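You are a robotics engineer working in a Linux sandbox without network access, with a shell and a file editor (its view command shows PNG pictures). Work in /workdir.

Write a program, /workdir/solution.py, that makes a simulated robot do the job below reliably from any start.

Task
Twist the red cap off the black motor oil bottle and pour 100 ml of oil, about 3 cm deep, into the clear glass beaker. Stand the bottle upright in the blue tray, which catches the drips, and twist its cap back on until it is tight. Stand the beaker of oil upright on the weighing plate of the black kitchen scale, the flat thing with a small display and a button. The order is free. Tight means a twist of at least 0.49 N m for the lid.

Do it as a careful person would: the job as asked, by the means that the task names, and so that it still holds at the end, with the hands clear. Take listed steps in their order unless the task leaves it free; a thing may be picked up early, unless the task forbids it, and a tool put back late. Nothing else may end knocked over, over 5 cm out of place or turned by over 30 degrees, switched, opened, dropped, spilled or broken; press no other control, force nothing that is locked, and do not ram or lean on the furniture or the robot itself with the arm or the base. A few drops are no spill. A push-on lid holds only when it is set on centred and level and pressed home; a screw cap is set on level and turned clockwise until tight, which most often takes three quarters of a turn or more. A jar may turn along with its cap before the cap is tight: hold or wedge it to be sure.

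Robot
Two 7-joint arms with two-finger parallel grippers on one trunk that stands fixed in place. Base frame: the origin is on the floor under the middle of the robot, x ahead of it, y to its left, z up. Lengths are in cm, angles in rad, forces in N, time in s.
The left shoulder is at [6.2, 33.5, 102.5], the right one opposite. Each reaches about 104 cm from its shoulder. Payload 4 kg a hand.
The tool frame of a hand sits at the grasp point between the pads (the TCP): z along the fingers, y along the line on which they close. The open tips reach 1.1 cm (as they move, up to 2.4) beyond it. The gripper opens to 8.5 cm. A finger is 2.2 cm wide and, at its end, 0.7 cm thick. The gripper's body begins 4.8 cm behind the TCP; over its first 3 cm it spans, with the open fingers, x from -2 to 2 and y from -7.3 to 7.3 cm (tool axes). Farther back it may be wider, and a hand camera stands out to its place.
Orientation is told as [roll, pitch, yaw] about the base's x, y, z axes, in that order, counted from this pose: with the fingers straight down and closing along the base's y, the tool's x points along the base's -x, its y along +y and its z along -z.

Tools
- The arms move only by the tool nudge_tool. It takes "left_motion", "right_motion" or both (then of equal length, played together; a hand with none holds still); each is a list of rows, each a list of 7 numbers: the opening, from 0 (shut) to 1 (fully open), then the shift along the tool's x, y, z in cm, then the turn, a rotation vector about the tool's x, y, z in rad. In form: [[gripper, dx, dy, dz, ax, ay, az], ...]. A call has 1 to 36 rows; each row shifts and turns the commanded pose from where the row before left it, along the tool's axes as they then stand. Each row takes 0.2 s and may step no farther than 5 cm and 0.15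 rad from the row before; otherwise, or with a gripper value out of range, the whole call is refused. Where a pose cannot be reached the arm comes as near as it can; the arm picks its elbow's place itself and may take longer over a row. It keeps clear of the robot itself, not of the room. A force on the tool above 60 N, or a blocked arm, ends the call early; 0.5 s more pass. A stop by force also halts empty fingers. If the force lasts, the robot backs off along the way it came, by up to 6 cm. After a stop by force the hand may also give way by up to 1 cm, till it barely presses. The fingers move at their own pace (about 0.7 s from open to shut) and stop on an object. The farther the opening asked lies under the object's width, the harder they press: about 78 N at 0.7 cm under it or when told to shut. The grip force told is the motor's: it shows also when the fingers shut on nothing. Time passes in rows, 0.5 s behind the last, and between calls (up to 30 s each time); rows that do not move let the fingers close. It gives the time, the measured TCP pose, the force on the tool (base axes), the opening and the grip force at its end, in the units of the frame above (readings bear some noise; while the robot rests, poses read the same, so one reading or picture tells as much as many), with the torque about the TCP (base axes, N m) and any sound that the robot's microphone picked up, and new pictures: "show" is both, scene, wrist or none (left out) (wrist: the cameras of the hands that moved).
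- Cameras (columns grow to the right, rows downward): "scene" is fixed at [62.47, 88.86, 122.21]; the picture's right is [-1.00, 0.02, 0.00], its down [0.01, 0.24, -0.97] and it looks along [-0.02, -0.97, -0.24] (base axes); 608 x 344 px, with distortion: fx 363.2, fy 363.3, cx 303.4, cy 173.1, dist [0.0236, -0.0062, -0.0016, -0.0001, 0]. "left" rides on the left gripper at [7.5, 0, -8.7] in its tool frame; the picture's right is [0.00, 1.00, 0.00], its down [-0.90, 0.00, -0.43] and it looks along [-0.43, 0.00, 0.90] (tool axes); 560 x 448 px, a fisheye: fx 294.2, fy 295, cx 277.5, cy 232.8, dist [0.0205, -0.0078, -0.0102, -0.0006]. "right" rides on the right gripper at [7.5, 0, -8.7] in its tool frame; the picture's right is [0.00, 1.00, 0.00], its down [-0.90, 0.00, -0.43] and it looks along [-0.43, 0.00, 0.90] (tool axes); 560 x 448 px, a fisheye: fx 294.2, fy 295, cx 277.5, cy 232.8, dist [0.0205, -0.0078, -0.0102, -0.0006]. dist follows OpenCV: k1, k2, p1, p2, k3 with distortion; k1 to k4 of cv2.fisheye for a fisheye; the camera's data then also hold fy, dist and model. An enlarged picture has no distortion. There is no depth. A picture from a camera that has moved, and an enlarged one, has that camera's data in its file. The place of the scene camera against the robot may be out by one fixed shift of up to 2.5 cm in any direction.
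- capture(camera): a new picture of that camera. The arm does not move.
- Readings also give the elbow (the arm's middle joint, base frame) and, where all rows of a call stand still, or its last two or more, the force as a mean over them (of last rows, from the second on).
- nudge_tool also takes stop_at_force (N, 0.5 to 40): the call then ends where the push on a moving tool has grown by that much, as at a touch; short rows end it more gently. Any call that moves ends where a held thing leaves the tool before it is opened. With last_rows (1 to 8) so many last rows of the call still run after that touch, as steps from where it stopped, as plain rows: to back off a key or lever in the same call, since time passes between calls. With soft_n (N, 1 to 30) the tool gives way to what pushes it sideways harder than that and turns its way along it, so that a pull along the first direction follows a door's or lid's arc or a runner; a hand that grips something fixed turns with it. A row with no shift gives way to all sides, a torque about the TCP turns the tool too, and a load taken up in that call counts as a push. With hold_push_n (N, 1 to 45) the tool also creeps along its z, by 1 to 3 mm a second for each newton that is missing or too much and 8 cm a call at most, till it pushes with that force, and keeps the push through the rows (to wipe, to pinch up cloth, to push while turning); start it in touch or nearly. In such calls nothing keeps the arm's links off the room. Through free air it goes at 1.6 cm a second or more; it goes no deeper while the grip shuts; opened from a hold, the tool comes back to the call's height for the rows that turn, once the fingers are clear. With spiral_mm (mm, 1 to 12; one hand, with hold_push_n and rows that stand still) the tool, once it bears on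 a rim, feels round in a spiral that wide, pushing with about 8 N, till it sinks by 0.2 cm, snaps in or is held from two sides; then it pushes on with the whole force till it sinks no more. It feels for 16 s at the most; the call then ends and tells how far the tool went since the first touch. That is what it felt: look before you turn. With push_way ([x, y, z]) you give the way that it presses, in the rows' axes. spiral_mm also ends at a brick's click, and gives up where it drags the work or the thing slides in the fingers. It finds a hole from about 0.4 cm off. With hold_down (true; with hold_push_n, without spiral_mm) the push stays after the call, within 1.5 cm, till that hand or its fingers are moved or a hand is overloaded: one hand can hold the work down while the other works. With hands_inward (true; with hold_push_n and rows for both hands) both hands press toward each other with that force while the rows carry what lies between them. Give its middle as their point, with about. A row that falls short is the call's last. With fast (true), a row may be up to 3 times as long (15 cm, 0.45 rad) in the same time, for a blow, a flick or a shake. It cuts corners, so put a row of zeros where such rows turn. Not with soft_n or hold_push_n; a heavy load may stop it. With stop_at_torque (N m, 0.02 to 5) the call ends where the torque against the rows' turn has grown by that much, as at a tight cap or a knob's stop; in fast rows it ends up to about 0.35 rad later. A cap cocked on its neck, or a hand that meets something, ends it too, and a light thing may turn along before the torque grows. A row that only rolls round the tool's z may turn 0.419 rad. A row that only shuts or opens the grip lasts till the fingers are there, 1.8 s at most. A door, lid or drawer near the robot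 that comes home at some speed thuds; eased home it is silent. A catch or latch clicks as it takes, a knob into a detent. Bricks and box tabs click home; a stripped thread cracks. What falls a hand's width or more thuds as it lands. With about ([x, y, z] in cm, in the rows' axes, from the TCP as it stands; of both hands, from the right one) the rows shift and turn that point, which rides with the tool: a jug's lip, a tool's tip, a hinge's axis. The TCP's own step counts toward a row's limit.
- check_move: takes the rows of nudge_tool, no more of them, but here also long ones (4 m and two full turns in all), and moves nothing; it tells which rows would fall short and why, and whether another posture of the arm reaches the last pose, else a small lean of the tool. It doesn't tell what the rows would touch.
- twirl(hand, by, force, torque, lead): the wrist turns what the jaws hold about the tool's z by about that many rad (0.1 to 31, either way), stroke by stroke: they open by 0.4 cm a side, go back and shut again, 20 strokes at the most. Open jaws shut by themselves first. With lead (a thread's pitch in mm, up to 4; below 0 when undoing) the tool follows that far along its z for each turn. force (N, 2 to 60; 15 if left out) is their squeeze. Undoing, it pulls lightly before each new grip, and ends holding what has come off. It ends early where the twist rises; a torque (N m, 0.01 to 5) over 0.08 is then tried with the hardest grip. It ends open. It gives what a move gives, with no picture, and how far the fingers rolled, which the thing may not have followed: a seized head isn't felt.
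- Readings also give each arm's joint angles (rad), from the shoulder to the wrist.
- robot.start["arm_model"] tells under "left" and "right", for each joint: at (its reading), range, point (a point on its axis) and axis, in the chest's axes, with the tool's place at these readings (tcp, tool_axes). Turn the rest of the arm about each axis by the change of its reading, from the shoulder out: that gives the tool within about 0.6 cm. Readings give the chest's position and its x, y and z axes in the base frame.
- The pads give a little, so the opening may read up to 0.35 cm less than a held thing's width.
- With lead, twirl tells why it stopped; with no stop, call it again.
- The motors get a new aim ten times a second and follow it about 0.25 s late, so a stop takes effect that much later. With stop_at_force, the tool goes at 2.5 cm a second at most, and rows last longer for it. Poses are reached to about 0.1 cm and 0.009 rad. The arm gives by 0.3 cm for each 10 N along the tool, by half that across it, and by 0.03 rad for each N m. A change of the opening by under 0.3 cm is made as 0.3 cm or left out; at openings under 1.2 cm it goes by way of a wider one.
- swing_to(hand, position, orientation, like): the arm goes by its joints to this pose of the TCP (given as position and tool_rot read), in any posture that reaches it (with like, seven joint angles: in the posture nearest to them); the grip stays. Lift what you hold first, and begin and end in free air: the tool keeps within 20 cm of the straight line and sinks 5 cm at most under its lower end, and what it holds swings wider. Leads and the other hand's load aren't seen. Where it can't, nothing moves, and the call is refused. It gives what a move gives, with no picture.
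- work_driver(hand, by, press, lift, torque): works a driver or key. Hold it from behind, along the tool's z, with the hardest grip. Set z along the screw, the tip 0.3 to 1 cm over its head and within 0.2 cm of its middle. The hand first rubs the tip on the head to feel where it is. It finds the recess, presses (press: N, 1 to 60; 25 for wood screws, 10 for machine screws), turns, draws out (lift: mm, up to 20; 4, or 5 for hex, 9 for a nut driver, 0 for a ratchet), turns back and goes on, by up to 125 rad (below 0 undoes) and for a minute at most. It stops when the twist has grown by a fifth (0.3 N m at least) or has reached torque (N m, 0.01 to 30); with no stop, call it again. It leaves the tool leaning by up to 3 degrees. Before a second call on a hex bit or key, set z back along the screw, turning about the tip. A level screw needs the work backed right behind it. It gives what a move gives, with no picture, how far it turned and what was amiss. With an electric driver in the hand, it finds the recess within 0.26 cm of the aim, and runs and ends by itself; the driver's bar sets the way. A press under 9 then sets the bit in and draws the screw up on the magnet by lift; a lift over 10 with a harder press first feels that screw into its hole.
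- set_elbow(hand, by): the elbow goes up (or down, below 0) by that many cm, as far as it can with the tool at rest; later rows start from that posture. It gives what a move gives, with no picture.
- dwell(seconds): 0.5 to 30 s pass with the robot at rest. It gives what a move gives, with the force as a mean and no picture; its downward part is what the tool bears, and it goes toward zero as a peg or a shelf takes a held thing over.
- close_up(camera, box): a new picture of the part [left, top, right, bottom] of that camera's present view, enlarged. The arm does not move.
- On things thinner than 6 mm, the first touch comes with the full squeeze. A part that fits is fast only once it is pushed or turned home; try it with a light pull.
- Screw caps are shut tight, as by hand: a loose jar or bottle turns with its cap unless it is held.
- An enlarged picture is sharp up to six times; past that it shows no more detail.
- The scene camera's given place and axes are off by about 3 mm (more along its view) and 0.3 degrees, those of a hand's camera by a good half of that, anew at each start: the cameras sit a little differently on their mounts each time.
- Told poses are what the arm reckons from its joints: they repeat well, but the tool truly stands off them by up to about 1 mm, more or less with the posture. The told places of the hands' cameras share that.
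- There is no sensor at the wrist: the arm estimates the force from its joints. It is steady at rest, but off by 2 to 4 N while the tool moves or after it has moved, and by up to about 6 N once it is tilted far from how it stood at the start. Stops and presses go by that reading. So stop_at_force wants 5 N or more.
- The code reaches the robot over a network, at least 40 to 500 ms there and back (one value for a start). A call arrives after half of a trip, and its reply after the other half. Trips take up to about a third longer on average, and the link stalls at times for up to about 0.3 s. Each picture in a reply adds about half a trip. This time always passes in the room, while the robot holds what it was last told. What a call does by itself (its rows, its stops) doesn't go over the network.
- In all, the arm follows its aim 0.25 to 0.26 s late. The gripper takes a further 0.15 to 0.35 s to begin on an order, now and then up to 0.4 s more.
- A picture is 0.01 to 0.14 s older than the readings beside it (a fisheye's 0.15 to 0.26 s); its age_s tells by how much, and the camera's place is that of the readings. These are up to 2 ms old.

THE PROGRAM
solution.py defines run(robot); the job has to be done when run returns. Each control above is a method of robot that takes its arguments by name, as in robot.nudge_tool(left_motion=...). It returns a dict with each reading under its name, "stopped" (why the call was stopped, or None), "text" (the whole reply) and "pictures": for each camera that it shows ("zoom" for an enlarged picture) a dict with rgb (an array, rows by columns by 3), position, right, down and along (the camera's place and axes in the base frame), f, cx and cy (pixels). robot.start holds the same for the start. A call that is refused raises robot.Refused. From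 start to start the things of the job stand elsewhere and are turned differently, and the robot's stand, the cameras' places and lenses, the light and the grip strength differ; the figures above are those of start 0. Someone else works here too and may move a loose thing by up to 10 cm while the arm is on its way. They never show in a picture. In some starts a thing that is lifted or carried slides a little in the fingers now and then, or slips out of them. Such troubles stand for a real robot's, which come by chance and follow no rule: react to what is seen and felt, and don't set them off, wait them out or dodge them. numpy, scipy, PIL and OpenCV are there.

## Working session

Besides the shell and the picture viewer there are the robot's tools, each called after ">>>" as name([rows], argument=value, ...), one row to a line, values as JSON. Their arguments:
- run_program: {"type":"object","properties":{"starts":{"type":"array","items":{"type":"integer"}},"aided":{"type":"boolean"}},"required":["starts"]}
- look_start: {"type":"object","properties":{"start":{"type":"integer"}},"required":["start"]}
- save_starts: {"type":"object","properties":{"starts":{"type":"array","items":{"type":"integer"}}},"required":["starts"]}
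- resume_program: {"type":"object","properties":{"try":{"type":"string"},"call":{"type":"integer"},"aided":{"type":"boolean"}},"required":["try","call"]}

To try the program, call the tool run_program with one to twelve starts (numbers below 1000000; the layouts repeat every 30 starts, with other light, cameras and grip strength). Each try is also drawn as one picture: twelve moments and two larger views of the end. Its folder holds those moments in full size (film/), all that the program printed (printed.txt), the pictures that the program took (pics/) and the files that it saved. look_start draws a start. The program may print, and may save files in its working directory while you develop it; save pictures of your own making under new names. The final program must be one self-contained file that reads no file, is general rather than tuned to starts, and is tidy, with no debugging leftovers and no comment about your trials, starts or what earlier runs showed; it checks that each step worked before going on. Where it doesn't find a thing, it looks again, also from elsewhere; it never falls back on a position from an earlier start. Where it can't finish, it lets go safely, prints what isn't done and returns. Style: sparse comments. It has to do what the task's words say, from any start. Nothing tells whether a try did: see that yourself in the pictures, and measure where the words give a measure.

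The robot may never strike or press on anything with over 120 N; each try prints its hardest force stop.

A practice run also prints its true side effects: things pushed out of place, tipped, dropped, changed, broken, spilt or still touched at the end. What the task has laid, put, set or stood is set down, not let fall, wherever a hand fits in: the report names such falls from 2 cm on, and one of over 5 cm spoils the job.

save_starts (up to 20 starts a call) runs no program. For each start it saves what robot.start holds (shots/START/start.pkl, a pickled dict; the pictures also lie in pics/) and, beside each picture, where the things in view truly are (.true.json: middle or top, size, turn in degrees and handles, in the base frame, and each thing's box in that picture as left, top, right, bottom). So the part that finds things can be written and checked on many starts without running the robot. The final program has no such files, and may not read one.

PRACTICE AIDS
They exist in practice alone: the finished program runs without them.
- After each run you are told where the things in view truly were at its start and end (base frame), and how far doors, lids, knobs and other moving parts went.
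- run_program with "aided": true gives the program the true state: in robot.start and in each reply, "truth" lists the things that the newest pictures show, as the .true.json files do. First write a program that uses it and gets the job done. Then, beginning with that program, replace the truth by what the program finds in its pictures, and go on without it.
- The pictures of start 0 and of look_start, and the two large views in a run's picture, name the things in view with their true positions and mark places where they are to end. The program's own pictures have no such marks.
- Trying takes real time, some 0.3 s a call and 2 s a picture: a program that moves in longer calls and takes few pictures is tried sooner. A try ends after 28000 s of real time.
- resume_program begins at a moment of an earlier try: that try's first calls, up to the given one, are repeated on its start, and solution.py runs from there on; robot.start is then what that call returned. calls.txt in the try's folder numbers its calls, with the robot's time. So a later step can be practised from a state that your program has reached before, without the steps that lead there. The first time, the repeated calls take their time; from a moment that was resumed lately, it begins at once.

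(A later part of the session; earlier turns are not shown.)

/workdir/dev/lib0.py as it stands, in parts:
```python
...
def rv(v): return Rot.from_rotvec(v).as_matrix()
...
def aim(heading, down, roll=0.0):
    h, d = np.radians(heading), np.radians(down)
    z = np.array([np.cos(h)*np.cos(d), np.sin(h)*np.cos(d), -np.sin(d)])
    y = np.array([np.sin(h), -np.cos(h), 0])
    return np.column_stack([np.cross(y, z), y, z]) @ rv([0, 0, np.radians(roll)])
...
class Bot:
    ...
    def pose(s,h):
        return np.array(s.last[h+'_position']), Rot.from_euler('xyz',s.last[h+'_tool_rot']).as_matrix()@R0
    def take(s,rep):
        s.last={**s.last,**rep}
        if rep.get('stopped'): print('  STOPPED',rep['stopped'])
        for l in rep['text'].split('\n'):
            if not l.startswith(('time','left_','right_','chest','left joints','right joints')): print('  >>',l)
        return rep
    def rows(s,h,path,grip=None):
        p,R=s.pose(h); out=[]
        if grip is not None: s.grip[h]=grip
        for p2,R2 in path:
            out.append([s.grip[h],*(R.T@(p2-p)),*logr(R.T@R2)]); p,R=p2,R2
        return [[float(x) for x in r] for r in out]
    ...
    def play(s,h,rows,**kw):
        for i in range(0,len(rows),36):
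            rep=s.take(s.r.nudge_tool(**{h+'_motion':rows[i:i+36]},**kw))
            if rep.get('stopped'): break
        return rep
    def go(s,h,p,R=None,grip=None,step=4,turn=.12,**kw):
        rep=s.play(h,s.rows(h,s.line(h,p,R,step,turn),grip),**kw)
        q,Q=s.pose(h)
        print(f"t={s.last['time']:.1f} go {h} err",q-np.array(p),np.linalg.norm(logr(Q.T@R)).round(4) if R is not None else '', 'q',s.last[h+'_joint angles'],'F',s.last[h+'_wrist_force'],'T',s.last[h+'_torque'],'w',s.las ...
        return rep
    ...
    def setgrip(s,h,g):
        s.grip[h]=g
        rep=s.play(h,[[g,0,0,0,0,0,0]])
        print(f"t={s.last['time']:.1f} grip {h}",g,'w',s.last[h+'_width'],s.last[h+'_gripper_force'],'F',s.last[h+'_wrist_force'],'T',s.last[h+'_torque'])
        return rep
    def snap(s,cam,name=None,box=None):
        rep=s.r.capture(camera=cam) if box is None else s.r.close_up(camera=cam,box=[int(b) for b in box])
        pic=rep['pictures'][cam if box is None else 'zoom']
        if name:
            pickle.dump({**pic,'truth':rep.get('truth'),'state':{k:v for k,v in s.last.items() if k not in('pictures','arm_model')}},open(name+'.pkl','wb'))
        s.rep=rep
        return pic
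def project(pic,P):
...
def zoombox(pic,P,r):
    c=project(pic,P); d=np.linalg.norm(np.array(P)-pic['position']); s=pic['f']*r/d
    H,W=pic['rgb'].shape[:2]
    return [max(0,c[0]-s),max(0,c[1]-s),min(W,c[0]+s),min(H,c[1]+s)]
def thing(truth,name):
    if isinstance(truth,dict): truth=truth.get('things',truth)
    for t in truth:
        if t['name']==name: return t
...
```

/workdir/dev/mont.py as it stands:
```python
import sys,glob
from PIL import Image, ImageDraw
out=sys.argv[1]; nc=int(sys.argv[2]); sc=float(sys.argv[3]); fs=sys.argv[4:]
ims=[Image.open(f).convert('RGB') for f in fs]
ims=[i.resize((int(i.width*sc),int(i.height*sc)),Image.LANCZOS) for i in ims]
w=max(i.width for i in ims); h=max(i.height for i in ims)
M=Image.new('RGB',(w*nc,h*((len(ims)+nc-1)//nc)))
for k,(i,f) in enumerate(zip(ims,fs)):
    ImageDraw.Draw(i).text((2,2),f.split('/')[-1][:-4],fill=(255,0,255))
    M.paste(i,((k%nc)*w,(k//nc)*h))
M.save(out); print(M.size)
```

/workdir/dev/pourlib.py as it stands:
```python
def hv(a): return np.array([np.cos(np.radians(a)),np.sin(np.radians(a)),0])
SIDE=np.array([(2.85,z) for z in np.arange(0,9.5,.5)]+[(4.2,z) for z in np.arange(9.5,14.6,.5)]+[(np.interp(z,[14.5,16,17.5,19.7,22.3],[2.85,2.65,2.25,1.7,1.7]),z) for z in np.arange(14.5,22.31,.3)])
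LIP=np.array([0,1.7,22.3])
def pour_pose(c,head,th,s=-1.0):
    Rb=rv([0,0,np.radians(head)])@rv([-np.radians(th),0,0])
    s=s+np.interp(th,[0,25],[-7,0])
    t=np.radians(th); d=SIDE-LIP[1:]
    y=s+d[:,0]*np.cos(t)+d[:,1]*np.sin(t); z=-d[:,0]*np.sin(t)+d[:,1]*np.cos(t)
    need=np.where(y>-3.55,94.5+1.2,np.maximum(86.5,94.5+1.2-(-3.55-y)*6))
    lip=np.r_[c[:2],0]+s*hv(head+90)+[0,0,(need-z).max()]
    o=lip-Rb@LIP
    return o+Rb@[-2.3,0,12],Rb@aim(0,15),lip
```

>>> run_program(starts=[0], aided=true)

```text
start 0: the program ran to its end; ended at 104 s after 43 calls; force stops 0; side effects: oil bottle tipped; oil bottle is still touched; oil bottle/cap is still touched; picture: runs/009_start0/film.png
truly, at the start (base frame, cm): motor oil bottle middle [70.5, -3.1, 96.1], turned -178.0 degrees; lab beaker middle [60.2, 7.7, 89.7], turned 157.0 degrees; bolt tray top [69.9, -37.9, 85.4], turned -149.0 degrees; kitchen scale pan top [81.8, 30.4, 86.8], turned -90.0 degrees; lid middle [70.5, -3.1, 106.5], turned -178.0 degrees
truly, at the end (base frame, cm): motor oil bottle middle [68.4, -0.3, 94.6], turned -135.0 degrees; lab beaker middle [60.2, 7.7, 89.7], turned 157.0 degrees; kitchen scale pan top [81.8, 30.4, 86.8], turned -90.0 degrees; lid middle [46.5, 21.6, 94.7], turned 33.0 degrees; kitchen scale tare button middle [71.4, 24.9, 86.9], slid to -0.0 (shut 0.0, open 0.2); kitchen scale middle [80.0, 30.4, 85.9], turned -90.0 degrees; blue bolt tray middle [69.9, -37.9, 87.1], turned -149.0 degrees; vice jaw middle [51.5, 60.0, 92.0], slid to 0.0 (shut 0.0, open 8.0); booted cable terminal middle [104.2, -17.9, 86.2], turned 51.0 degrees; thin black lead middle [95.8, -33.6, 85.7]
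truly, parts that move: kitchen scale tare button slides from 0 (shut) to 2 (open) mm: -0 at the start, -0 to -0 on the way, -0 at the end; vice screw bar turns from 0 (shut) to 200 (open) degrees: 0 at the start, 0 to 0 on the way, 0 at the end; vice jaw slides from 0 (shut) to 80 (open) mm: 0 at the start, 0 to 0 on the way, 0 at the end
97] 86.1 [0.405, 0.674, -0.026, 2.11, 0.283, -0.984, 0.363] [-0.3, 1.6, -12.1] [0.15, -0.29, -0.28] [ 0.042 -0.099  0.09 ]
[{'name': 'motor oil bottle', 'centre': [65.4, 2.6, 97.9], 'size': [11.7, 5.8, 22.3], 'yaw': -135.0, 'tilt': 25, 'foot_top_z': [86.6, 109.3]}, {'name': 'lab beaker', 'centre': [60.2, 7.7, 89.7], 'size': [7.5, 7.1, 9.5], 'yaw': 157.0, 'tilt': 0, 'foot_top_z': [85.0, 94.5]}]
35 [ 60.907   6.993 105.427] 89.9 [0.45, 0.712, 0.044, 2.112, 0.25, -1.058, 0.522] [-0.5, 1.9, -11.6] [0.09, -0.15, -0.46] [-0.013  0.076  0.015]
[{'name': 'motor oil bottle', 'centre': [66.4, 1.6, 97.4], 'size': [11.7, 5.8, 22.3], 'yaw': -135.0, 'tilt': 35, 'foot_top_z': [86.6, 108.1]}, {'name': 'lab beaker', 'centre': [60.2, 7.7, 89.7], 'size': [7.5, 7.1, 9.5], 'yaw': 157.0, 'tilt': 0, 'foot_top_z': [85.0, 94.5]}]
45 [ 60.907   6.993 103.082] 93.7 [0.492, 0.757, 0.106, 2.114, 0.218, -1.133, 0.667] [-3.3, 3.6, -12.4] [0.25, -0.32, -0.95] [-0.011  0.023  0.019]
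[{'name': 'motor oil bottle', 'centre': [67.4, 0.7, 96.5], 'size': [11.7, 5.8, 22.3], 'yaw': -135.0, 'tilt': 45, 'foot_top_z': [86.5, 106.4]}, {'name': 'lab beaker', 'centre': [60.2, 7.7, 89.7], 'size': [7.5, 7.1, 9.5], 'yaw': 157.0, 'tilt': 0, 'foot_top_z': [85.0, 94.5]}]
50 [ 60.907   6.993 101.715] 96.9 [0.517, 0.791, 0.141, 2.114, 0.194, -1.18, 0.747] [-0.4, 2.4, -12.1] [0.38, -0.2, -0.49] [ 0.007 -0.035 -0.057]
[{'name': 'motor oil bottle', 'centre': [67.8, 0.2, 95.8], 'size': [11.7, 5.8, 22.3], 'yaw': -135.0, 'tilt': 50, 'foot_top_z': [86.4, 105.2]}, {'name': 'lab beaker', 'centre': [60.2, 7.7, 89.7], 'size': [7.5, 7.1, 9.5], 'yaw': 157.0, 'tilt': 0, 'foot_top_z': [85.0, 94.5]}]
55 [ 60.907   6.993 100.233] 100.3 [0.538, 0.827, 0.171, 2.114, 0.175, -1.239, 0.82] [-3.4, 3.8, -12.2] [0.29, -0.27, -0.97] [ 0.014 -0.031  0.062]
[{'name': 'motor oil bottle', 'centre': [68.1, -0.1, 95.3], 'size': [11.7, 5.8, 22.3], 'yaw': -135.0, 'tilt': 55, 'foot_top_z': [86.6, 104.1]}, {'name': 'lab beaker', 'centre': [60.2, 7.7, 89.7], 'size': [7.5, 7.1, 9.5], 'yaw': 157.0, 'tilt': 0, 'foot_top_z': [85.0, 94.5]}]
60 [60.907  6.993 98.646] 103.7 [0.564, 0.864, 0.197, 2.112, 0.14, -1.285, 0.888] [0.0, 3.1, -11.4] [0.22, 0.06, -0.53] [ 0.001  0.042 -0.008]
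[{'name': 'motor oil bottle', 'centre': [68.4, -0.3, 94.6], 'size': [11.7, 5.8, 22.3], 'yaw': -135.0, 'tilt': 60, 'foot_top_z': [86.5, 102.7]}, {'name': 'lab beaker', 'centre': [60.2, 7.7, 89.7], 'size': [7.5, 7.1, 9.5], 'yaw': 157.0, 'tilt': 0, 'foot_top_z': [85.0, 94.5]}]
```

```bash
cd /workdir; grep -v '^\[{' runs/009_start0/printed.txt | head -24 | sed 's/ T \[[^]]*\]//' | cut -c1-170; tail -9 runs/009_start0/calls.txt | tr '\n' ';'; python3 dev/mont.py dev/m.png 3 0.8 $(ls runs/009_start0/pics/*.png | tail -6)
```

```text
t=9.5 swing left err [-0.02 -0.03  0.01] 0.0059 q [0.312, -0.026, -0.145, 1.323, 0.19, 1.45, -0.44] [5.0, 33.9, 144.47]
t=18.8 swing right err [0.01 0.04 0.  ] 0.007 q [0.41, -0.026, -0.047, 1.321, 0.187, 1.454, -0.436] [5.2, -33.91, 144.49]
[ 0.872  0.589 -0.012  2.112 -0.996 -1.045  0.383] 2.612768122875334e-05
t=26.8 swing right err [-0.007 -0.026 -0.02 ] 0.0024 q [0.885, 0.59, 0.005, 2.114, -0.993, -1.038, 0.372] [21.29, -15.2, 137.4]
t=31.3 go right err [ 0.009 -0.02  -0.03 ] 0.0024 q [0.759, 0.759, 0.051, 1.911, -0.843, -0.942, 0.332] F [-0.3, 3.4, -2.5] w 8.52 0.1
t=33.2 grip right 0 w 5.71 75.8 F [-0.2, 0.9, -4.0]
t=34.8 go right err [ 0.019  0.06  -0.07 ] 0.0071 q [0.764, 0.724, 0.056, 1.904, -0.871, -0.906, 0.375] F [1.5, 0.8, -11.1] w 5.71 76.3
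t=39.1 go right err [0.077 0.021 0.15 ] 0.0128 q [-0.194, 0.813, -0.133, 1.681, 1.597, -1.14, -0.665] F [-4.3, 2.3, -11.1] w 5.71 75.8
t=41.5 go right err [ 0.015 -0.028  0.08 ] 0.0075 q [-0.178, 0.674, -0.204, 2.082, 1.501, -1.117, -0.4] F [-2.1, 2.1, -11.9] w 5.71 75.9
  STOPPED stopped in row 7 (right hand): the force on the tool changed by as much as was asked; the commanded pose now lies on the row's line, as far along as the tool go
  >> stopped in row 7 (right hand): the force on the tool changed by as much as was asked; the commanded pose now lies on the row's line, as far along as the tool got
t=43.5 go right err [-0.025  0.052  0.77 ] 0.0077 q [-0.18, 0.721, -0.206, 2.089, 1.48, -1.122, -0.344] F [-3.3, 2.3, -8.4] w 5.71 75.8
[ 52.   -2.9 106.6]
t=45.8 go left err [-0.04 -0.01  0.01] 0.0038 q [0.555, 0.651, -0.283, 0.698, 0.176, 1.808, -0.133] F [0.8, 0.7, 0.3] w 8.52 0.1
t=50.8 go left err [ 0.08  0.02 -0.13] 0.0089 q [0.49, 0.798, -0.677, 0.536, 0.49, 1.894, 2.384] F [0.2, 0.7, 1.1] w 8.52 0.1
t=52.9 go left err [-0.06 -0.03  0.06] 0.008 q [0.44, 0.771, -0.686, 0.726, 0.471, 1.747, 2.327] F [-0.9, -0.5, -0.8] w 8.52 0.1
t=55.2 grip left 0 w 3.88 75.1 F [-1.2, -0.4, -1.0]
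t=65.5 go left err [ 0.04  0.02 -0.01] 0.0028 q [0.733, 0.726, 0.251, 0.571, -0.175, 1.854, -2.428] F [-0.3, -0.1, -1.4] w 3.88 74.7
t=69.5 go left err [-0.06 -0.03  0.  ] 0.0011 q [0.278, 0.319, -0.093, 1.237, 0.026, 1.585, -0.202] F [-0.7, -0.6, 0.7] w 3.88 72.9
t=73.5 go left err [ 0.05  0.05 -0.02] 0.005 q [-0.428, 0.344, -0.103, 2.433, -1.648, 0.841, 2.691] F [-1.6, 1.1, -0.4] w 3.88 72.6
t=75.4 go right err [ 0.02 -0.06 -0.08] 0.0036 q [-0.185, 0.681, -0.211, 2.091, 1.487, -1.115, -0.38] F [-2.3, 4.1, -9.8] w 5.71 76.1
t=78.3 go right err [ 0.097  0.015 -0.1  ] 0.0055 q [0.058, 0.688, -0.213, 2.07, 0.648, -0.908, -0.133] F [-0.4, 1.9, -13.9] w 5.71 76.3
t=79.7 go right err [-0.113  0.025  0.02 ] 0.0021 q [0.124, 0.702, -0.22, 2.019, 0.579, -0.866, -0.112] F [-1.1, 1.9, -10.2] w 5.71 76.1
25 [ 60.907   6.993 107.197] 86.1 [0.405, 0.674, -0.026, 2.11, 0.283, -0.984, 0.363] [-0.3, 1.6, -12.1] [0.15, -0.29, -0.28] [ 0.042 -0.099  0.09 ]
35 98.7 s nudge_tool;36 100.3 s dwell;37 100.5 s close_up;38 102.1 s nudge_tool;39 103.7 s dwell;40 103.8 s close_up;41 104.0 s capture;42 104.2 s capture;43 104.3 s capture;(1458, 896)
```

View /workdir/dev/m.png

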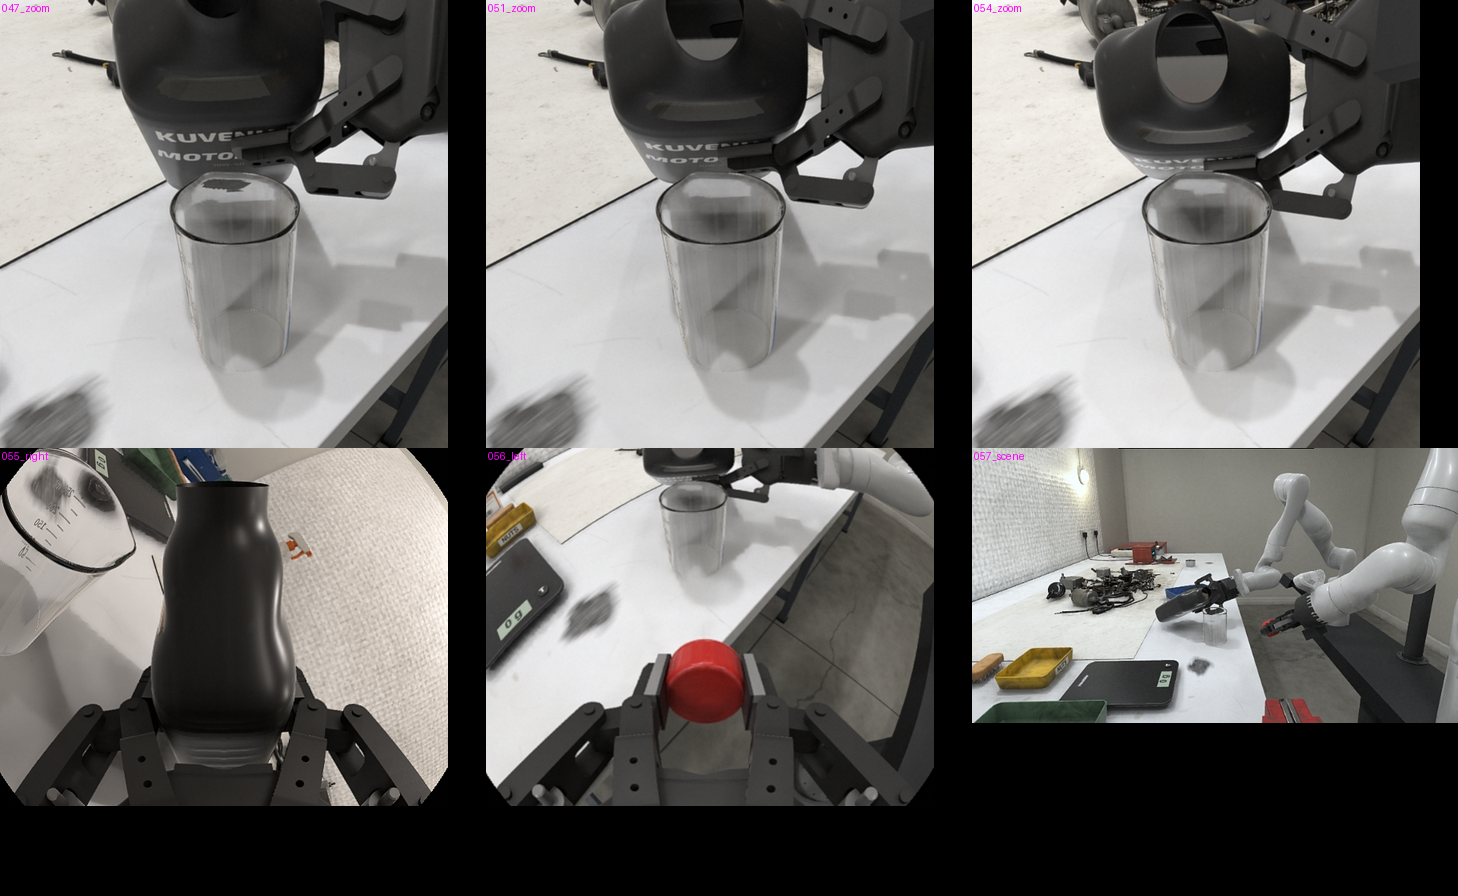

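```bash
cd /workdir; cat > dev/e8.py <<'E'
def run(robot):
    b=Bot(robot); b.grip['right']=0; b.grip['left']=0
    bk=np.array([60.2,7.7,89.7]); head=45; th=60
    L=b.snap('left')
    box=zoombox(L,bk+[0,0,2.5],9)
    for t2 in [63,66,68,70,72,74,76,78]:
        path=[pour_pose(bk,head,t)[:2] for t in np.linspace(th,t2,int((t2-th)/1.5)+2)[1:]]; th=t2
        b.play('right',b.rows('right',path))
        b.take(robot.dwell(seconds=1))
        print(t2,pour_pose(bk,head,th)[2],b.last['time'],b.last['right_wrist_force'])
        z=b.snap('left',f'p{t2}',box)
    print(b.rep['truth'])
E
cat dev/lib0.py dev/pourlib.py dev/e8.py > solution.py
```

```text
(no output)
```

>>> resume_program(try="009_start0", call=39, aided=true)

```text
start 0: the program ran to its end; ended at 127 s after 25 calls; force stops 0; side effects: oil bottle tipped; oil bottle is still touched; oil bottle/cap is still touched; picture: runs/010_start0/film.png
truly, at the start (base frame, cm): motor oil bottle middle [70.5, -3.1, 96.1], turned -178.0 degrees; lab beaker middle [60.2, 7.7, 89.7], turned 157.0 degrees; bolt tray top [69.9, -37.9, 85.4], turned -149.0 degrees; kitchen scale pan top [81.8, 30.4, 86.8], turned -90.0 degrees; lid middle [70.5, -3.1, 106.5], turned -178.0 degrees
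truly, at the end (base frame, cm): motor oil bottle middle [68.9, -0.9, 95.6], turned -135.0 degrees; lab beaker middle [60.2, 7.7, 89.7], turned 157.0 degrees; kitchen scale pan top [81.8, 30.4, 86.8], turned -90.0 degrees; lid middle [46.5, 21.6, 94.7], turned 33.0 degrees; kitchen scale tare button middle [71.4, 24.9, 86.9], slid to -0.0 (shut 0.0, open 0.2); kitchen scale middle [80.0, 30.4, 85.9], turned -90.0 degrees; blue bolt tray middle [69.9, -37.9, 87.1], turned -149.0 degrees; vice jaw middle [51.5, 60.0, 92.0], slid to 0.0 (shut 0.0, open 8.0); booted cable terminal middle [104.2, -17.9, 86.2], turned 51.0 degrees; thin black lead middle [95.8, -33.6, 85.7]; earth lead middle [102.0, -28.0, 85.8]
truly, parts that move: kitchen scale tare button slides from 0 (shut) to 2 (open) mm: -0 at the start, -0 to -0 on the way, -0 at the end; vice screw bar turns from 0 (shut) to 200 (open) degrees: 0 at the start, 0 to 0 on the way, 0 at the end; vice jaw slides from 0 (shut) to 80 (open) mm: 0 at the start, 0 to 0 on the way, 0 at the end
63 [60.907  6.993 97.649] 106.7 [0.2, 3.2, -12.9]
66 [60.907  6.993 96.821] 109.7 [-1.7, 1.0, -11.2]
68 [60.907  6.993 96.735] 112.5 [-0.6, 2.6, -12.3]
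70 [60.907  6.993 96.647] 115.3 [0.9, 3.9, -11.1]
72 [60.907  6.993 96.497] 118.1 [-1.0, 3.5, -12.1]
74 [60.907  6.993 96.362] 121.0 [-0.4, 3.3, -10.0]
76 [60.907  6.993 96.281] 123.8 [-1.3, 2.3, -12.8]
78 [60.907  6.993 96.199] 126.6 [0.9, 3.0, -11.8]
[{'name': 'motor oil bottle', 'centre': [68.9, -0.9, 95.6], 'size': [11.7, 5.8, 22.3], 'yaw': -135.0, 'tilt': 78, 'foot_top_z': [90.5, 100.7]}, {'name': 'lab beaker', 'centre': [60.2, 7.7, 89.7], 'size': [7.5, 7.1, 9.5], 'yaw': 157.0, 'tilt': 0, 'foot_top_z': [85.0, 94.5]}, {'name': 'kitchen scale pan', 'top': [81.8, 30.4, 86.8], 'size': [14.6, 14.0], 'yaw': -90.0}, {'name': 'lid', 'centre': [46.5, 21.6, 94.7], 'size': [4.0, 4.0, 2.2], 'yaw': 33.0, 'tilt': 55, 'foot_top_z': [92.2, 97.3]}, {'name': 'kitchen scale tare button', 'centre': [71.4, 24.9, 86.9], 'handles': [[71.4, 24.9, 87.1]], 'moves': 'slides', 'axis': [0.0, 0.0, -1.0], 'now': -0.0, 'shut_open': [0.0, 0.2]}, {'name': 'kitchen scale', 'centre': [80.0, 30.4, 85.9], 'size': [17.0, 22.0, 1.8], 'yaw': -90.0, 'tilt': 0, 'foot_top_z': [85.0, 86.8]}, {'name': 'blue bolt tray', 'centre': [69.9, -37.9, 87.1], 'size': [20.0, 13.0, 4.0], 'yaw': -149.0, 'tilt': 1, 'foot_top_z': [85.0, 89.3]}, {'name': 'vice screw bar', 'centre': [44.0, 60.0, 89.6], 'handles': [[43.8, 60.0, 89.6]], 'moves': 'turns', 'axis': [-1.0, 0.0, 0.0], 'pivot': [45.6, 60.0, 89.6], 'now': 0.0, 'shut_open': [0.0, 200.0]}, {'name': 'vice jaw', 'centre': [51.5, 60.0, 92.0], 'moves': 'slides', 'axis': [-1.0, 0.0, 0.0], 'now': 0.0, 'shut_open': [0.0, 8.0]}, {'name': 'booted cable terminal', 'centre': [104.2, -17.9, 86.2], 'size': [4.6, 4.3, 2.0], 'yaw': 51.0, 'tilt': 4, 'foot_top_z': [85.0, 87.3]}, {'name': 'thin black lead', 'centre': [95.8, -33.6, 85.7], 'corners': [[109.3, -21.8, 85.5], [96.8, -24.6, 85.5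], [90.4, -42.6, 85.5], [95.8, -51.6, 87.0]], 'top_z': 87.0}, {'name': 'earth lead', 'centre': [102.0, -28.0, 85.8], 'corners': [[117.0, -18.4, 85.6], [114.6, -18.8, 85.6], [94.4, -34.2, 85.6], [98.4, -43.5, 86.7]], 'top_z': 86.9}]
```

```bash
cd /workdir; python3 dev/mont.py dev/m.png 4 0.7 $(ls runs/010_start0/pics/*.png | tail -8)
```

```text
(1568, 784)
```

View /workdir/dev/m.png

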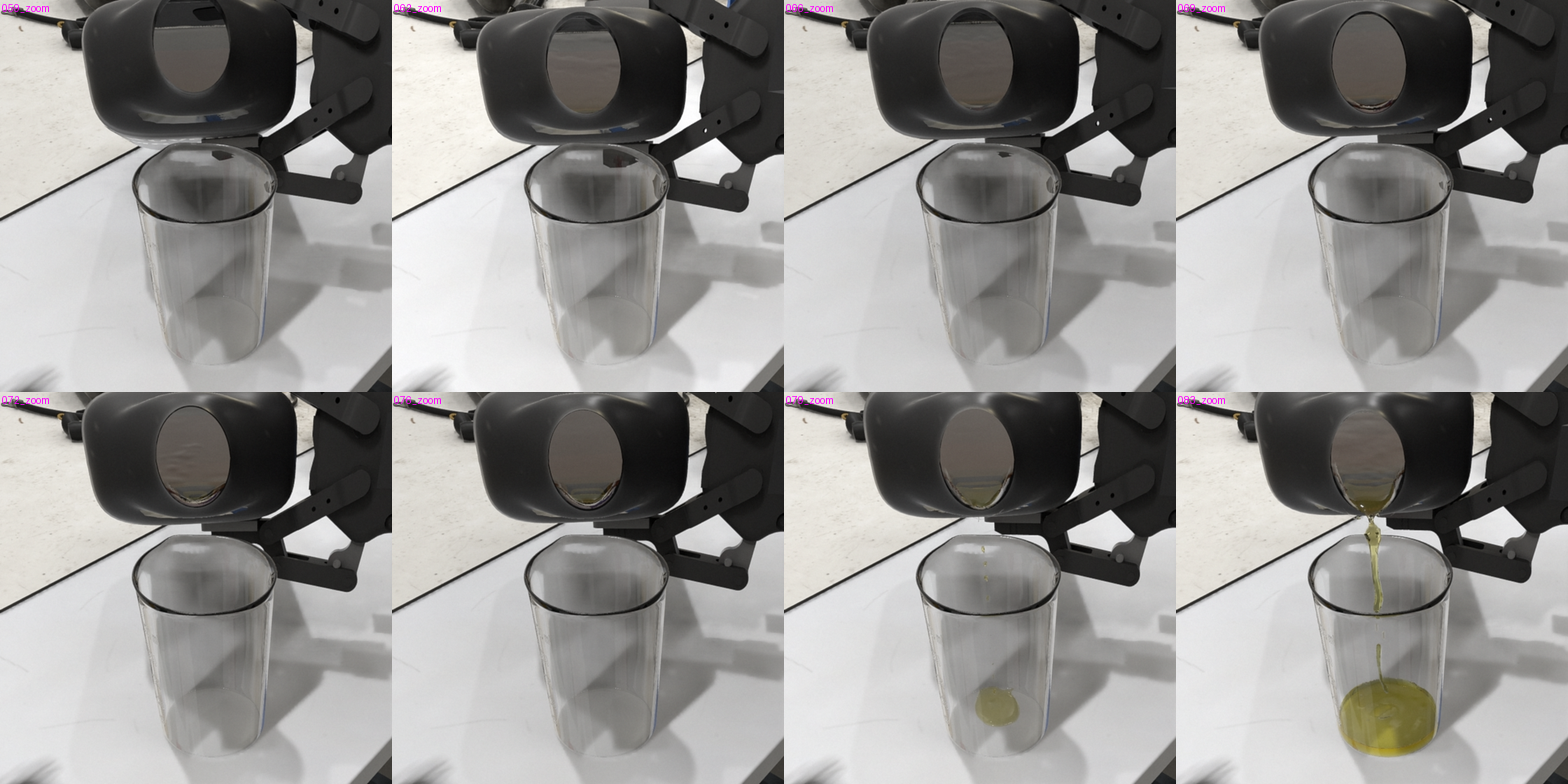

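```bash
cd /workdir; cat > dev/e9.py <<'E'
def level(pic,c):
    hsv=cv2.cvtColor(pic['rgb'],cv2.COLOR_RGB2HSV)
    m=((hsv[...,1]>90)&(hsv[...,0]>15)&(hsv[...,0]<40)).astype(np.float32)
    a=np.arctan2(*(c[:2]-pic['position'][:2])[::-1])+np.radians(np.r_[-60:-15:3,15:60:3])
    hs=np.arange(-1,7,.02)
    P=np.stack(np.broadcast_arrays(c[0]+3.35*np.cos(a),c[1]+3.35*np.sin(a),85+hs[:,None]),-1)
    uv=project(pic,P).astype(np.float32)
    v=cv2.remap(m,uv[...,0],uv[...,1],cv2.INTER_LINEAR).mean(1)
    return round(-1+v.sum()*.02,2)
def run(robot):
    b=Bot(robot); b.grip['right']=0; b.grip['left']=0
    bk=np.array([60.2,7.7,89.7]); head=45; th=78
    L=b.snap('left')
    box=zoombox(L,bk+[0,0,2.5],9); n=0
    for t2,waits in [(78,[0,1,2,4,8]),(79,[0,2,4]),(80,[0,2,2]),(70,[0,1,3])]:
        if t2!=th:
            path=[pour_pose(bk,head,t)[:2] for t in np.linspace(th,t2,int(abs(t2-th)/3)+2)[1:]]; th=t2
            b.play('right',b.rows('right',path))
        for w in waits:
            if w: b.take(robot.dwell(seconds=w))
            z=b.snap('left',f'q{n}',box); n+=1
            print(t2,b.last['time'],level(z,bk))
E
cat dev/lib0.py dev/pourlib.py dev/e9.py > solution.py; tail -2 runs/010_start0/calls.txt
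```

```text
63 126.6 s dwell
64 126.8 s close_up
```

>>> resume_program(try="010_start0", call=63)

```text
start 0: the program ran to its end; ended at 168 s after 28 calls; force stops 0; side effects: oil bottle tipped; oil bottle is still touched; oil bottle/cap is still touched; picture: runs/011_start0/film.png
truly, at the start (base frame, cm): motor oil bottle middle [70.5, -3.1, 96.1], turned -178.0 degrees; lab beaker middle [60.2, 7.7, 89.7], turned 157.0 degrees; bolt tray top [69.9, -37.9, 85.4], turned -149.0 degrees; kitchen scale pan top [81.8, 30.4, 86.8], turned -90.0 degrees; lid middle [70.5, -3.1, 106.5], turned -178.0 degrees
truly, at the end (base frame, cm): motor oil bottle middle [68.8, -0.8, 94.5], turned -135.0 degrees; lab beaker middle [60.2, 7.7, 89.7], turned 157.0 degrees; kitchen scale pan top [81.8, 30.4, 86.8], turned -90.0 degrees; lid middle [46.5, 21.6, 94.7], turned 33.0 degrees; kitchen scale tare button middle [71.4, 24.9, 86.9], slid to -0.0 (shut 0.0, open 0.2); kitchen scale middle [80.0, 30.4, 85.9], turned -90.0 degrees; blue bolt tray middle [69.9, -37.9, 87.1], turned -149.0 degrees; vice jaw middle [51.5, 60.0, 92.0], slid to 0.0 (shut 0.0, open 8.0); booted cable terminal middle [104.2, -17.9, 86.2], turned 51.0 degrees; thin black lead middle [95.8, -33.6, 85.7]; earth lead middle [102.0, -28.0, 85.8]
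truly, parts that move: kitchen scale tare button slides from 0 (shut) to 2 (open) mm: -0 at the start, -0 to -0 on the way, -0 at the end; vice jaw slides from 0 (shut) to 80 (open) mm: 0 at the start, 0 to 0 on the way, 0 at the end
78 126.6 0.68
78 128.6 0.96
78 131.4 1.32
78 136.2 1.64
78 145.0 1.85
79 146.0 1.83
79 148.8 2.02
79 153.6 2.14
80 154.6 2.29
80 157.4 2.82
80 160.2 2.98
70 161.8 2.47
70 163.6 2.52
70 167.4 2.53
```

```bash
cd /workdir; python3 dev/mont.py dev/m.png 5 0.6 $(ls runs/011_start0/pics/*.png | tail -14 | sed -n '1p;3p;5,6p;8,9p;11,14p')
```

```text
(1680, 672)
```

View /workdir/dev/m.png

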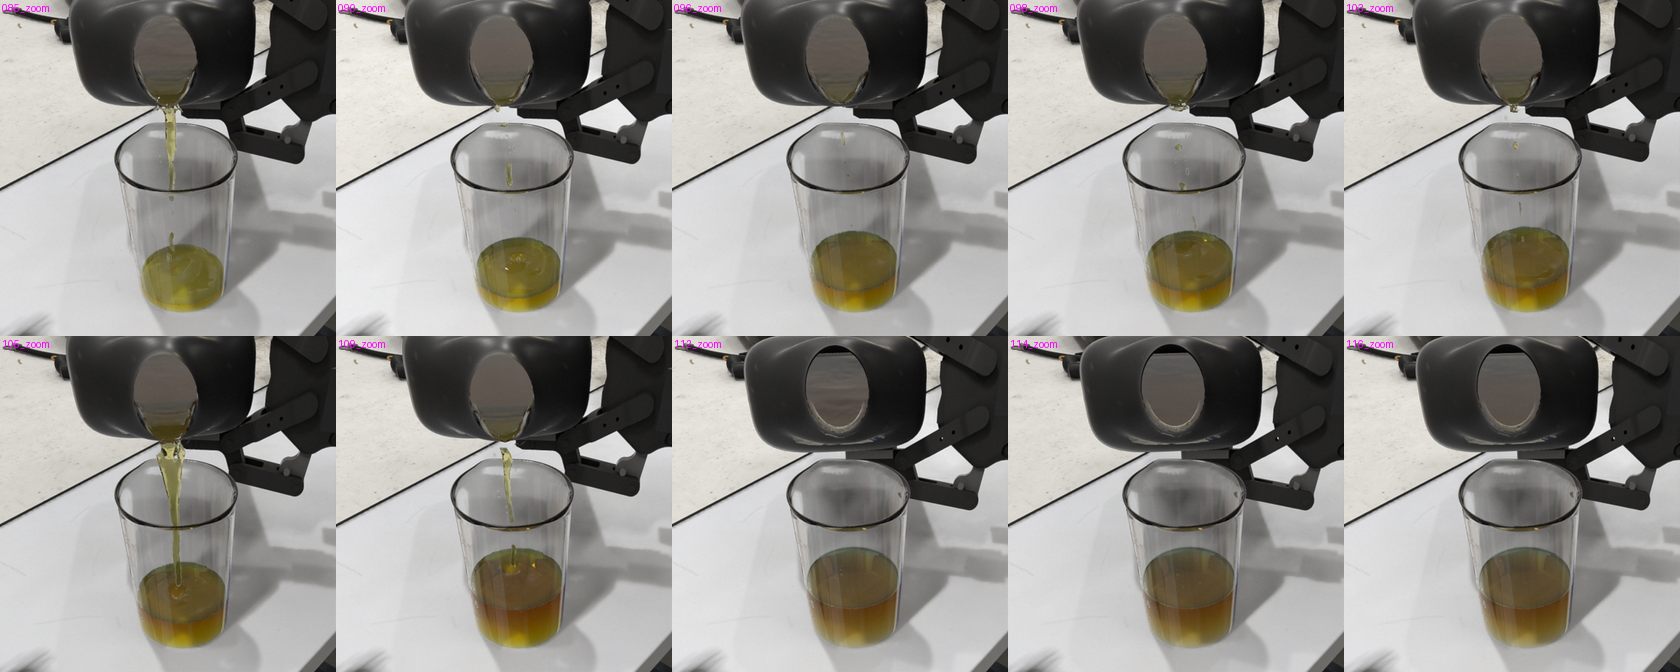

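```bash
cd /workdir; cat > dev/e10.py <<'E'
def tr(b,name):
    b.snap('right'); t=thing(b.rep['truth'],name); print('     ',t and (t['centre'],t['yaw'],t['tilt']), thing(b.rep['truth'],'motor oil bottle')['yaw'])
def run(robot):
    b=Bot(robot); b.grip['right']=0; b.grip['left']=0
    bk=np.array([60.2,7.7,89.7]); head=45; th=70
    path=[pour_pose(bk,head,t)[:2] for t in np.linspace(th,0,36)[1:]]
    b.play('right',b.rows('right',path))
    L=b.snap('left','lvl'); b.snap('left','lvlz',zoombox(L,bk,7))
    W=np.array([52,-3,97.]); R=aim(75,15); g=W-2.3*hv(75)
    b.go('right',np.array([63,-4,98.5])-2.3*hv(70),aim(70,15),step=2,turn=.08)
    b.go('right',g+[0,0,1.5],R,step=2,turn=.08)
    b.go('right',g-[0,0,.8],R,step=.3,stop_at_force=8)
    b.snap('right','neck'); t=thing(b.rep['truth'],'motor oil bottle'); print(t); c=np.r_[t['centre'][:2],106.55]
    b.go('left',[48,18,112],aim(-35,90))
    R=aim(-35,90)@rv([0,0,-2.5])
    b.go('left',[48,10,113],R)
    b.snap('left','neckl')
    b.go('left',c+[0,0,5],R)
    b.snap('left','neckl2'); b.snap('right','capr'); print(thing(b.rep['truth'],'lid'))
    b.go('left',c+[0,0,.8],R,step=.25,stop_at_force=6); tr(b,'lid')
    for k in range(5):
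        rep=b.play('left',[[0,0,0,0,0,0,.1]]*11,hold_push_n=8,stop_at_torque=.7)
        print(b.last['time'],b.last['left_position'],b.last['left_wrist_force'],b.last['left_torque'],b.last['left_joint angles'][6],b.last['right_torque']); tr(b,'lid')
        if rep['stopped']: break
    b.take(robot.dwell(seconds=1)); print(b.last['left_wrist_force'],b.last['left_torque'])
    b.setgrip('left',1); tr(b,'lid')
    p,R=b.pose('left'); b.go('left',p+[-1,1,4],R)
    b.go('left',[50,15,112],aim(-35,90))
    R=aim(-25,60); g=np.r_[bk[:2],92.5]; pan=np.array([81.8,30.4,86.8])
    b.go('left',g+[0,0,8],R)
    b.snap('left','pre')
    b.go('left',g,R,step=1.5,stop_at_force=8)
    b.setgrip('left',6.6/8.5)
    b.go('left',g+[0,0,3.5],R,step=1)
    b.snap('left','up')
    R2=aim(-5,60); g2=np.r_[pan[:2]-[.5,0],92.5+1.8]
    b.go('left',g2+[0,0,1.7],R2,step=1.5)
    b.go('left',g2-[0,0,.6],R2,step=.3,stop_at_force=5)
    b.setgrip('left',1)
    b.go('left',g2+[-2,0,8],R2,step=2)
    b.go('left',g2+[-22,2,4],aim(-5,30))
    L=b.snap('left','disp'); print(thing(b.rep['truth'],'lab beaker'))
    b.snap('left','dispz',zoombox(L,pan+[-5,0,3],11))
E
cat dev/lib0.py dev/pourlib.py dev/e10.py > solution.py; tail -2 runs/011_start0/calls.txt
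```

```text
90 167.4 s dwell
91 167.5 s close_up
```

>>> resume_program(try="011_start0", call=90, aided=true)

```text
start 0: the program ran to its end; ended at 240 s after 43 calls; force stops 0; side effects: gear tray was pushed out of place; scale was pushed out of place; oil bottle is still touched; picture: runs/012_start0/film.png
truly, at the start (base frame, cm): motor oil bottle middle [70.5, -3.1, 96.1], turned -178.0 degrees; lab beaker middle [60.2, 7.7, 89.7], turned 157.0 degrees; bolt tray top [69.9, -37.9, 85.4], turned -149.0 degrees; kitchen scale pan top [81.8, 30.4, 86.8], turned -90.0 degrees; lid middle [70.5, -3.1, 106.5], turned -178.0 degrees
truly, at the end (base frame, cm): motor oil bottle middle [52.0, -2.9, 96.2], turned -105.0 degrees; lab beaker middle [79.8, 29.8, 89.7], turned -175.0 degrees; kitchen scale pan top [85.7, 40.5, 86.8], turned -107.0 degrees; lid middle [52.0, -2.9, 106.6], turned -114.0 degrees; kitchen scale tare button middle [74.1, 38.3, 86.9], slid to -0.0 (shut 0.0, open 0.2); kitchen scale middle [83.9, 41.0, 85.9], turned -107.0 degrees; vice jaw middle [51.5, 60.0, 92.0], slid to 0.0 (shut 0.0, open 8.0); vice screw bar middle [44.0, 60.0, 89.6], turned to 0.0 degrees (shut 0.0, open 200.0); blue bolt tray middle [69.9, -37.9, 87.1], turned -149.0 degrees
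truly, parts that move: kitchen scale tare button slides from 0 (shut) to 2 (open) mm: -0 at the start, -0 to -0 on the way, -0 at the end; vice jaw slides from 0 (shut) to 80 (open) mm: 0 at the start, 0 to 0 on the way, 0 at the end; vice screw bar turns from 0 (shut) to 200 (open) degrees: 0 at the start, 0 to 0 on the way, 0 at the end
0, 0) -105.0
[-0.1, 0.7, 0.4] [-0.17, -0.25, -0.2]
t=214.3 grip left 1 w 8.52 0.0 F [0.3, 0.8, -0.4] T [-0.14, 0.0, -0.01]
      ([52.0, -2.8, 106.6], -114.0, 0) -105.0
t=215.5 go left err [0.   0.   0.06] 0.002 q [0.485, 0.71, -0.522, 0.679, 0.34, 1.798, 2.539] F [0.0, 0.3, 0.3] T [-0.03, -0.03, 0.05] w 8.52 0.0
t=220.7 go left err [ 0.03 -0.04 -0.1 ] 0.0055 q [0.384, 0.394, 0.0, 1.127, -0.002, 1.62, 0.232] F [0.0, 0.9, 0.1] T [-0.21, -0.23, -0.03] w 8.52 0.1
t=222.5 go left err [-0.02  0.09  0.05] 0.0033 q [0.45, 0.393, 0.021, 1.637, -0.01, 0.59, 0.009] F [-0.4, 0.7, -1.5] T [-0.15, -0.23, -0.14] w 8.52 0.0
  STOPPED stopped in row 4 (left hand): the force on the tool changed by as much as was asked; the commanded pose now lies on the row's line, as far along as the tool got
  >> stopped in row 4 (left hand): the force on the tool changed by as much as was asked; the commanded pose now lies on the row's line, as far along as the tool got
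t=225.6 go left err [0.   0.08 3.41] 0.0048 q [0.433, 0.45, 0.003, 1.716, -0.021, 0.456, 0.021] F [0.9, 2.6, 0.4] T [-0.39, 0.13, -0.3] w 8.52 0.1
t=227.5 grip left 0.776470588235294 w 7.07 45.1 F [0.2, 1.3, -0.5] T [-0.33, -0.02, -0.1]
t=228.3 go left err [-0.08  0.01 -0.04] 0.0052 q [0.449, 0.447, 0.017, 1.721, -0.009, 0.45, 0.009] F [-0.2, 1.1, -0.5] T [-0.27, -0.14, -0.04] w 7.07 45.1
t=233.3 go left err [ 0.06 -0.31  0.36] 0.0255 q [0.026, 0.785, 0.031, 1.08, -0.124, 0.752, 0.141] F [-0.9, -3.3, 2.7] T [-0.69, 0.05, -0.01] w 7.04 41.7
  STOPPED stopped in row 4 (left hand): the force on the tool changed by as much as was asked; the commanded pose now lies on the row's line, as far along as the tool got
  >> stopped in row 4 (left hand): the force on the tool changed by as much as was asked; the commanded pose now lies on the row's line, as far along as the tool got
t=234.6 go left err [ 0.16 -0.35  2.68] 0.0213 q [0.03, 0.785, 0.035, 1.082, -0.119, 0.747, 0.138] F [0.1, -0.2, 0.4] T [-0.33, 0.08, -0.02] w 7.04 40.8
t=235.8 grip left 1 w 8.52 0.0 F [1.3, 0.9, 0.6] T [-0.19, 0.1, -0.1]
t=237.2 go left err [-0.04  0.   -0.04] 0.002 q [0.045, 0.695, 0.054, 1.058, -0.094, 0.869, 0.119] F [0.1, 1.3, -0.2] T [-0.25, -0.11, -0.08] w 8.52 0.2
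t=239.5 go left err [-0.01  0.   -0.04] 0.0058 q [-0.449, 0.377, -0.48, 2.374, -0.026, -0.614, 0.209] F [0.1, 0.2, -1.2] T [-0.13, -0.06, 0.06] w 8.52 0.0
{'name': 'lab beaker', 'centre': [79.8, 29.8, 89.7], 'size': [7.5, 7.1, 9.5], 'yaw': -175.0, 'tilt': 0, 'foot_top_z': [85.0, 94.5]}
```

```bash
cd /workdir; head -36 runs/012_start0/printed.txt | sed 's/q \[[^]]*\]//' | cut -c1-170;  ls runs/012_start0/pics/*.png | tail -18 | tr '\n' ' '; python3 dev/mont.py dev/m.png 4 0.7 $(ls runs/012_start0/pics/*.png | awk -F/ '$4+0>116' | sed -n '2,7p') $(ls runs/012_start0/pics/*.png | tail -4 | sed -n '1p;4p')
```

```text
t=177.9 go right err [-0.003  0.081  0.02 ] 0.0011  F [-2.1, 2.3, -10.1] T [0.14, -0.23, -0.34] w 5.71 75.7
t=179.7 go right err [-0.005 -0.038  0.09 ] 0.0062  F [-1.4, 1.6, -10.0] T [0.22, -0.06, -0.36] w 5.71 75.6
  STOPPED stopped in row 8 (right hand): the force on the tool changed by as much as was asked; the commanded pose now lies on the row's line, as far along as the tool go
  >> stopped in row 8 (right hand): the force on the tool changed by as much as was asked; the commanded pose now lies on the row's line, as far along as the tool got
t=181.9 go right err [ 0.035 -0.028  0.76 ] 0.0066  F [-2.1, 3.7, -6.0] T [0.19, -0.07, -0.68] w 5.71 75.4
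{'name': 'motor oil bottle', 'centre': [52.0, -2.9, 96.2], 'size': [11.7, 5.8, 22.3], 'yaw': -104.0, 'tilt': 0, 'foot_top_z': [85.0, 107.3]}
t=185.7 go left err [ 0.01 -0.01 -0.02] 0.0029  F [0.3, 0.9, 0.2] T [-0.36, -0.23, -0.09] w 3.88 73.1
t=190.5 go left err [-0.03 -0.01  0.12] 0.0043  F [-0.6, 1.1, 0.4] T [-0.13, -0.02, -0.07] w 3.88 72.8
t=192.2 go left err [ 0.09 -0.07 -0.05] 0.0067  F [0.3, 2.1, -0.5] T [-0.5, -0.05, -0.08] w 3.88 73.3
{'name': 'lid', 'centre': [52.1, -2.8, 110.9], 'size': [4.0, 4.0, 2.2], 'yaw': -174.0, 'tilt': 0, 'foot_top_z': [109.8, 112.0]}
  STOPPED stopped in row 13 (left hand): the force on the tool changed by as much as was asked; the commanded pose now lies on the row's line, as far along as the tool go
  >> stopped in row 13 (left hand): the force on the tool changed by as much as was asked; the commanded pose now lies on the row's line, as far along as the tool got
t=195.9 go left err [-0.02  0.09  1.68] 0.0073  F [-0.4, -0.2, 1.0] T [-0.02, -0.01, 0.15] w 3.88 73.0
      ([52.0, -2.7, 108.4], -174.0, 0) -104.0
198.9 [51.89, -2.94, 107.44] [-0.6, -2.4, 8.0] [-0.21, 0.41, 0.07] -1.344 [0.2, -0.25, -0.59]
      ([52.0, -2.8, 106.8], 123.0, 0) -104.0
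201.9 [51.87, -2.86, 107.38] [-0.5, 0.2, 7.8] [0.01, 0.47, -0.04] -0.319 [0.25, -0.28, -0.69]
      ([52.0, -2.9, 106.8], 60.0, 0) -104.0
204.9 [51.95, -2.81, 107.31] [0.2, -0.3, 8.1] [0.22, 0.08, 0.09] 0.709 [0.55, -0.32, -0.58]
      ([52.0, -2.9, 106.7], -3.0, 0) -104.0
207.9 [52.08, -2.86, 107.25] [-0.6, -0.5, 7.1] [-0.05, -0.45, -0.01] 1.735 [0.57, -0.24, -0.54]
      ([52.0, -2.9, 106.6], -65.0, 0) -104.0
  STOPPED stopped in row 9 (left hand): the torque grew by the amount asked; the commanded pose is now the measured one
  >> stopped in row 9 (left hand): the torque grew by the amount asked; the commanded pose is now the measured one
210.9 [52.12, -2.88, 107.22] [-0.1, 0.4, 0.7] [-0.18, -0.25, -0.16] 2.529 [0.66, -0.25, -0.54]
      ([52.0, -2.8, 106.6], -114.0, 0) -105.0
[-0.1, 0.7, 0.4] [-0.17, -0.25, -0.2]
t=214.3 grip left 1 w 8.52 0.0 F [0.3, 0.8, -0.4] T [-0.14, 0.0, -0.01]
      ([52.0, -2.8, 106.6], -114.0, 0) -105.0
t=215.5 go left err [0.   0.   0.06] 0.002  F [0.0, 0.3, 0.3] T [-0.03, -0.03, 0.05] w 8.52 0.0
t=220.7 go left err [ 0.03 -0.04 -0.1 ] 0.0055  F [0.0, 0.9, 0.1] T [-0.21, -0.23, -0.03] w 8.52 0.1
t=222.5 go left err [-0.02  0.09  0.05] 0.0033  F [-0.4, 0.7, -1.5] T [-0.15, -0.23, -0.14] w 8.52 0.0
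  STOPPED stopped in row 4 (left hand): the force on the tool changed by as much as was asked; the commanded pose now lies on the row's line, as far along as the tool got
  >> stopped in row 4 (left hand): the force on the tool changed by as much as was asked; the commanded pose now lies on the row's line, as far along as the tool got
t=225.6 go left err [0.   0.08 3.41] 0.0048  F [0.9, 2.6, 0.4] T [-0.39, 0.13, -0.3] w 8.52 0.1
t=227.5 grip left 0.776470588235294 w 7.07 45.1 F [0.2, 1.3, -0.5] T [-0.33, -0.02, -0.1]
runs/012_start0/pics/119_left.png runs/012_start0/pics/120_zoom.png runs/012_start0/pics/124_right.png runs/012_start0/pics/128_left.png runs/012_start0/pics/130_left.png runs/012_start0/pics/131_right.png runs/012_start0/pics/134_right.png runs/012_start0/pics/136_right.png runs/012_start0/pics/138_right.png runs/012_start0/pics/140_right.png runs/012_start0/pics/143_right.png runs/012_start0/pics/145_right.png runs/012_start0/pics/148_right.png runs/012_start0/pics/153_left.png runs/012_start0/pics/157_left.png runs/012_start0/pics/164_left.png runs/012_start0/pics/165_zoom.png (1568, 784)
```

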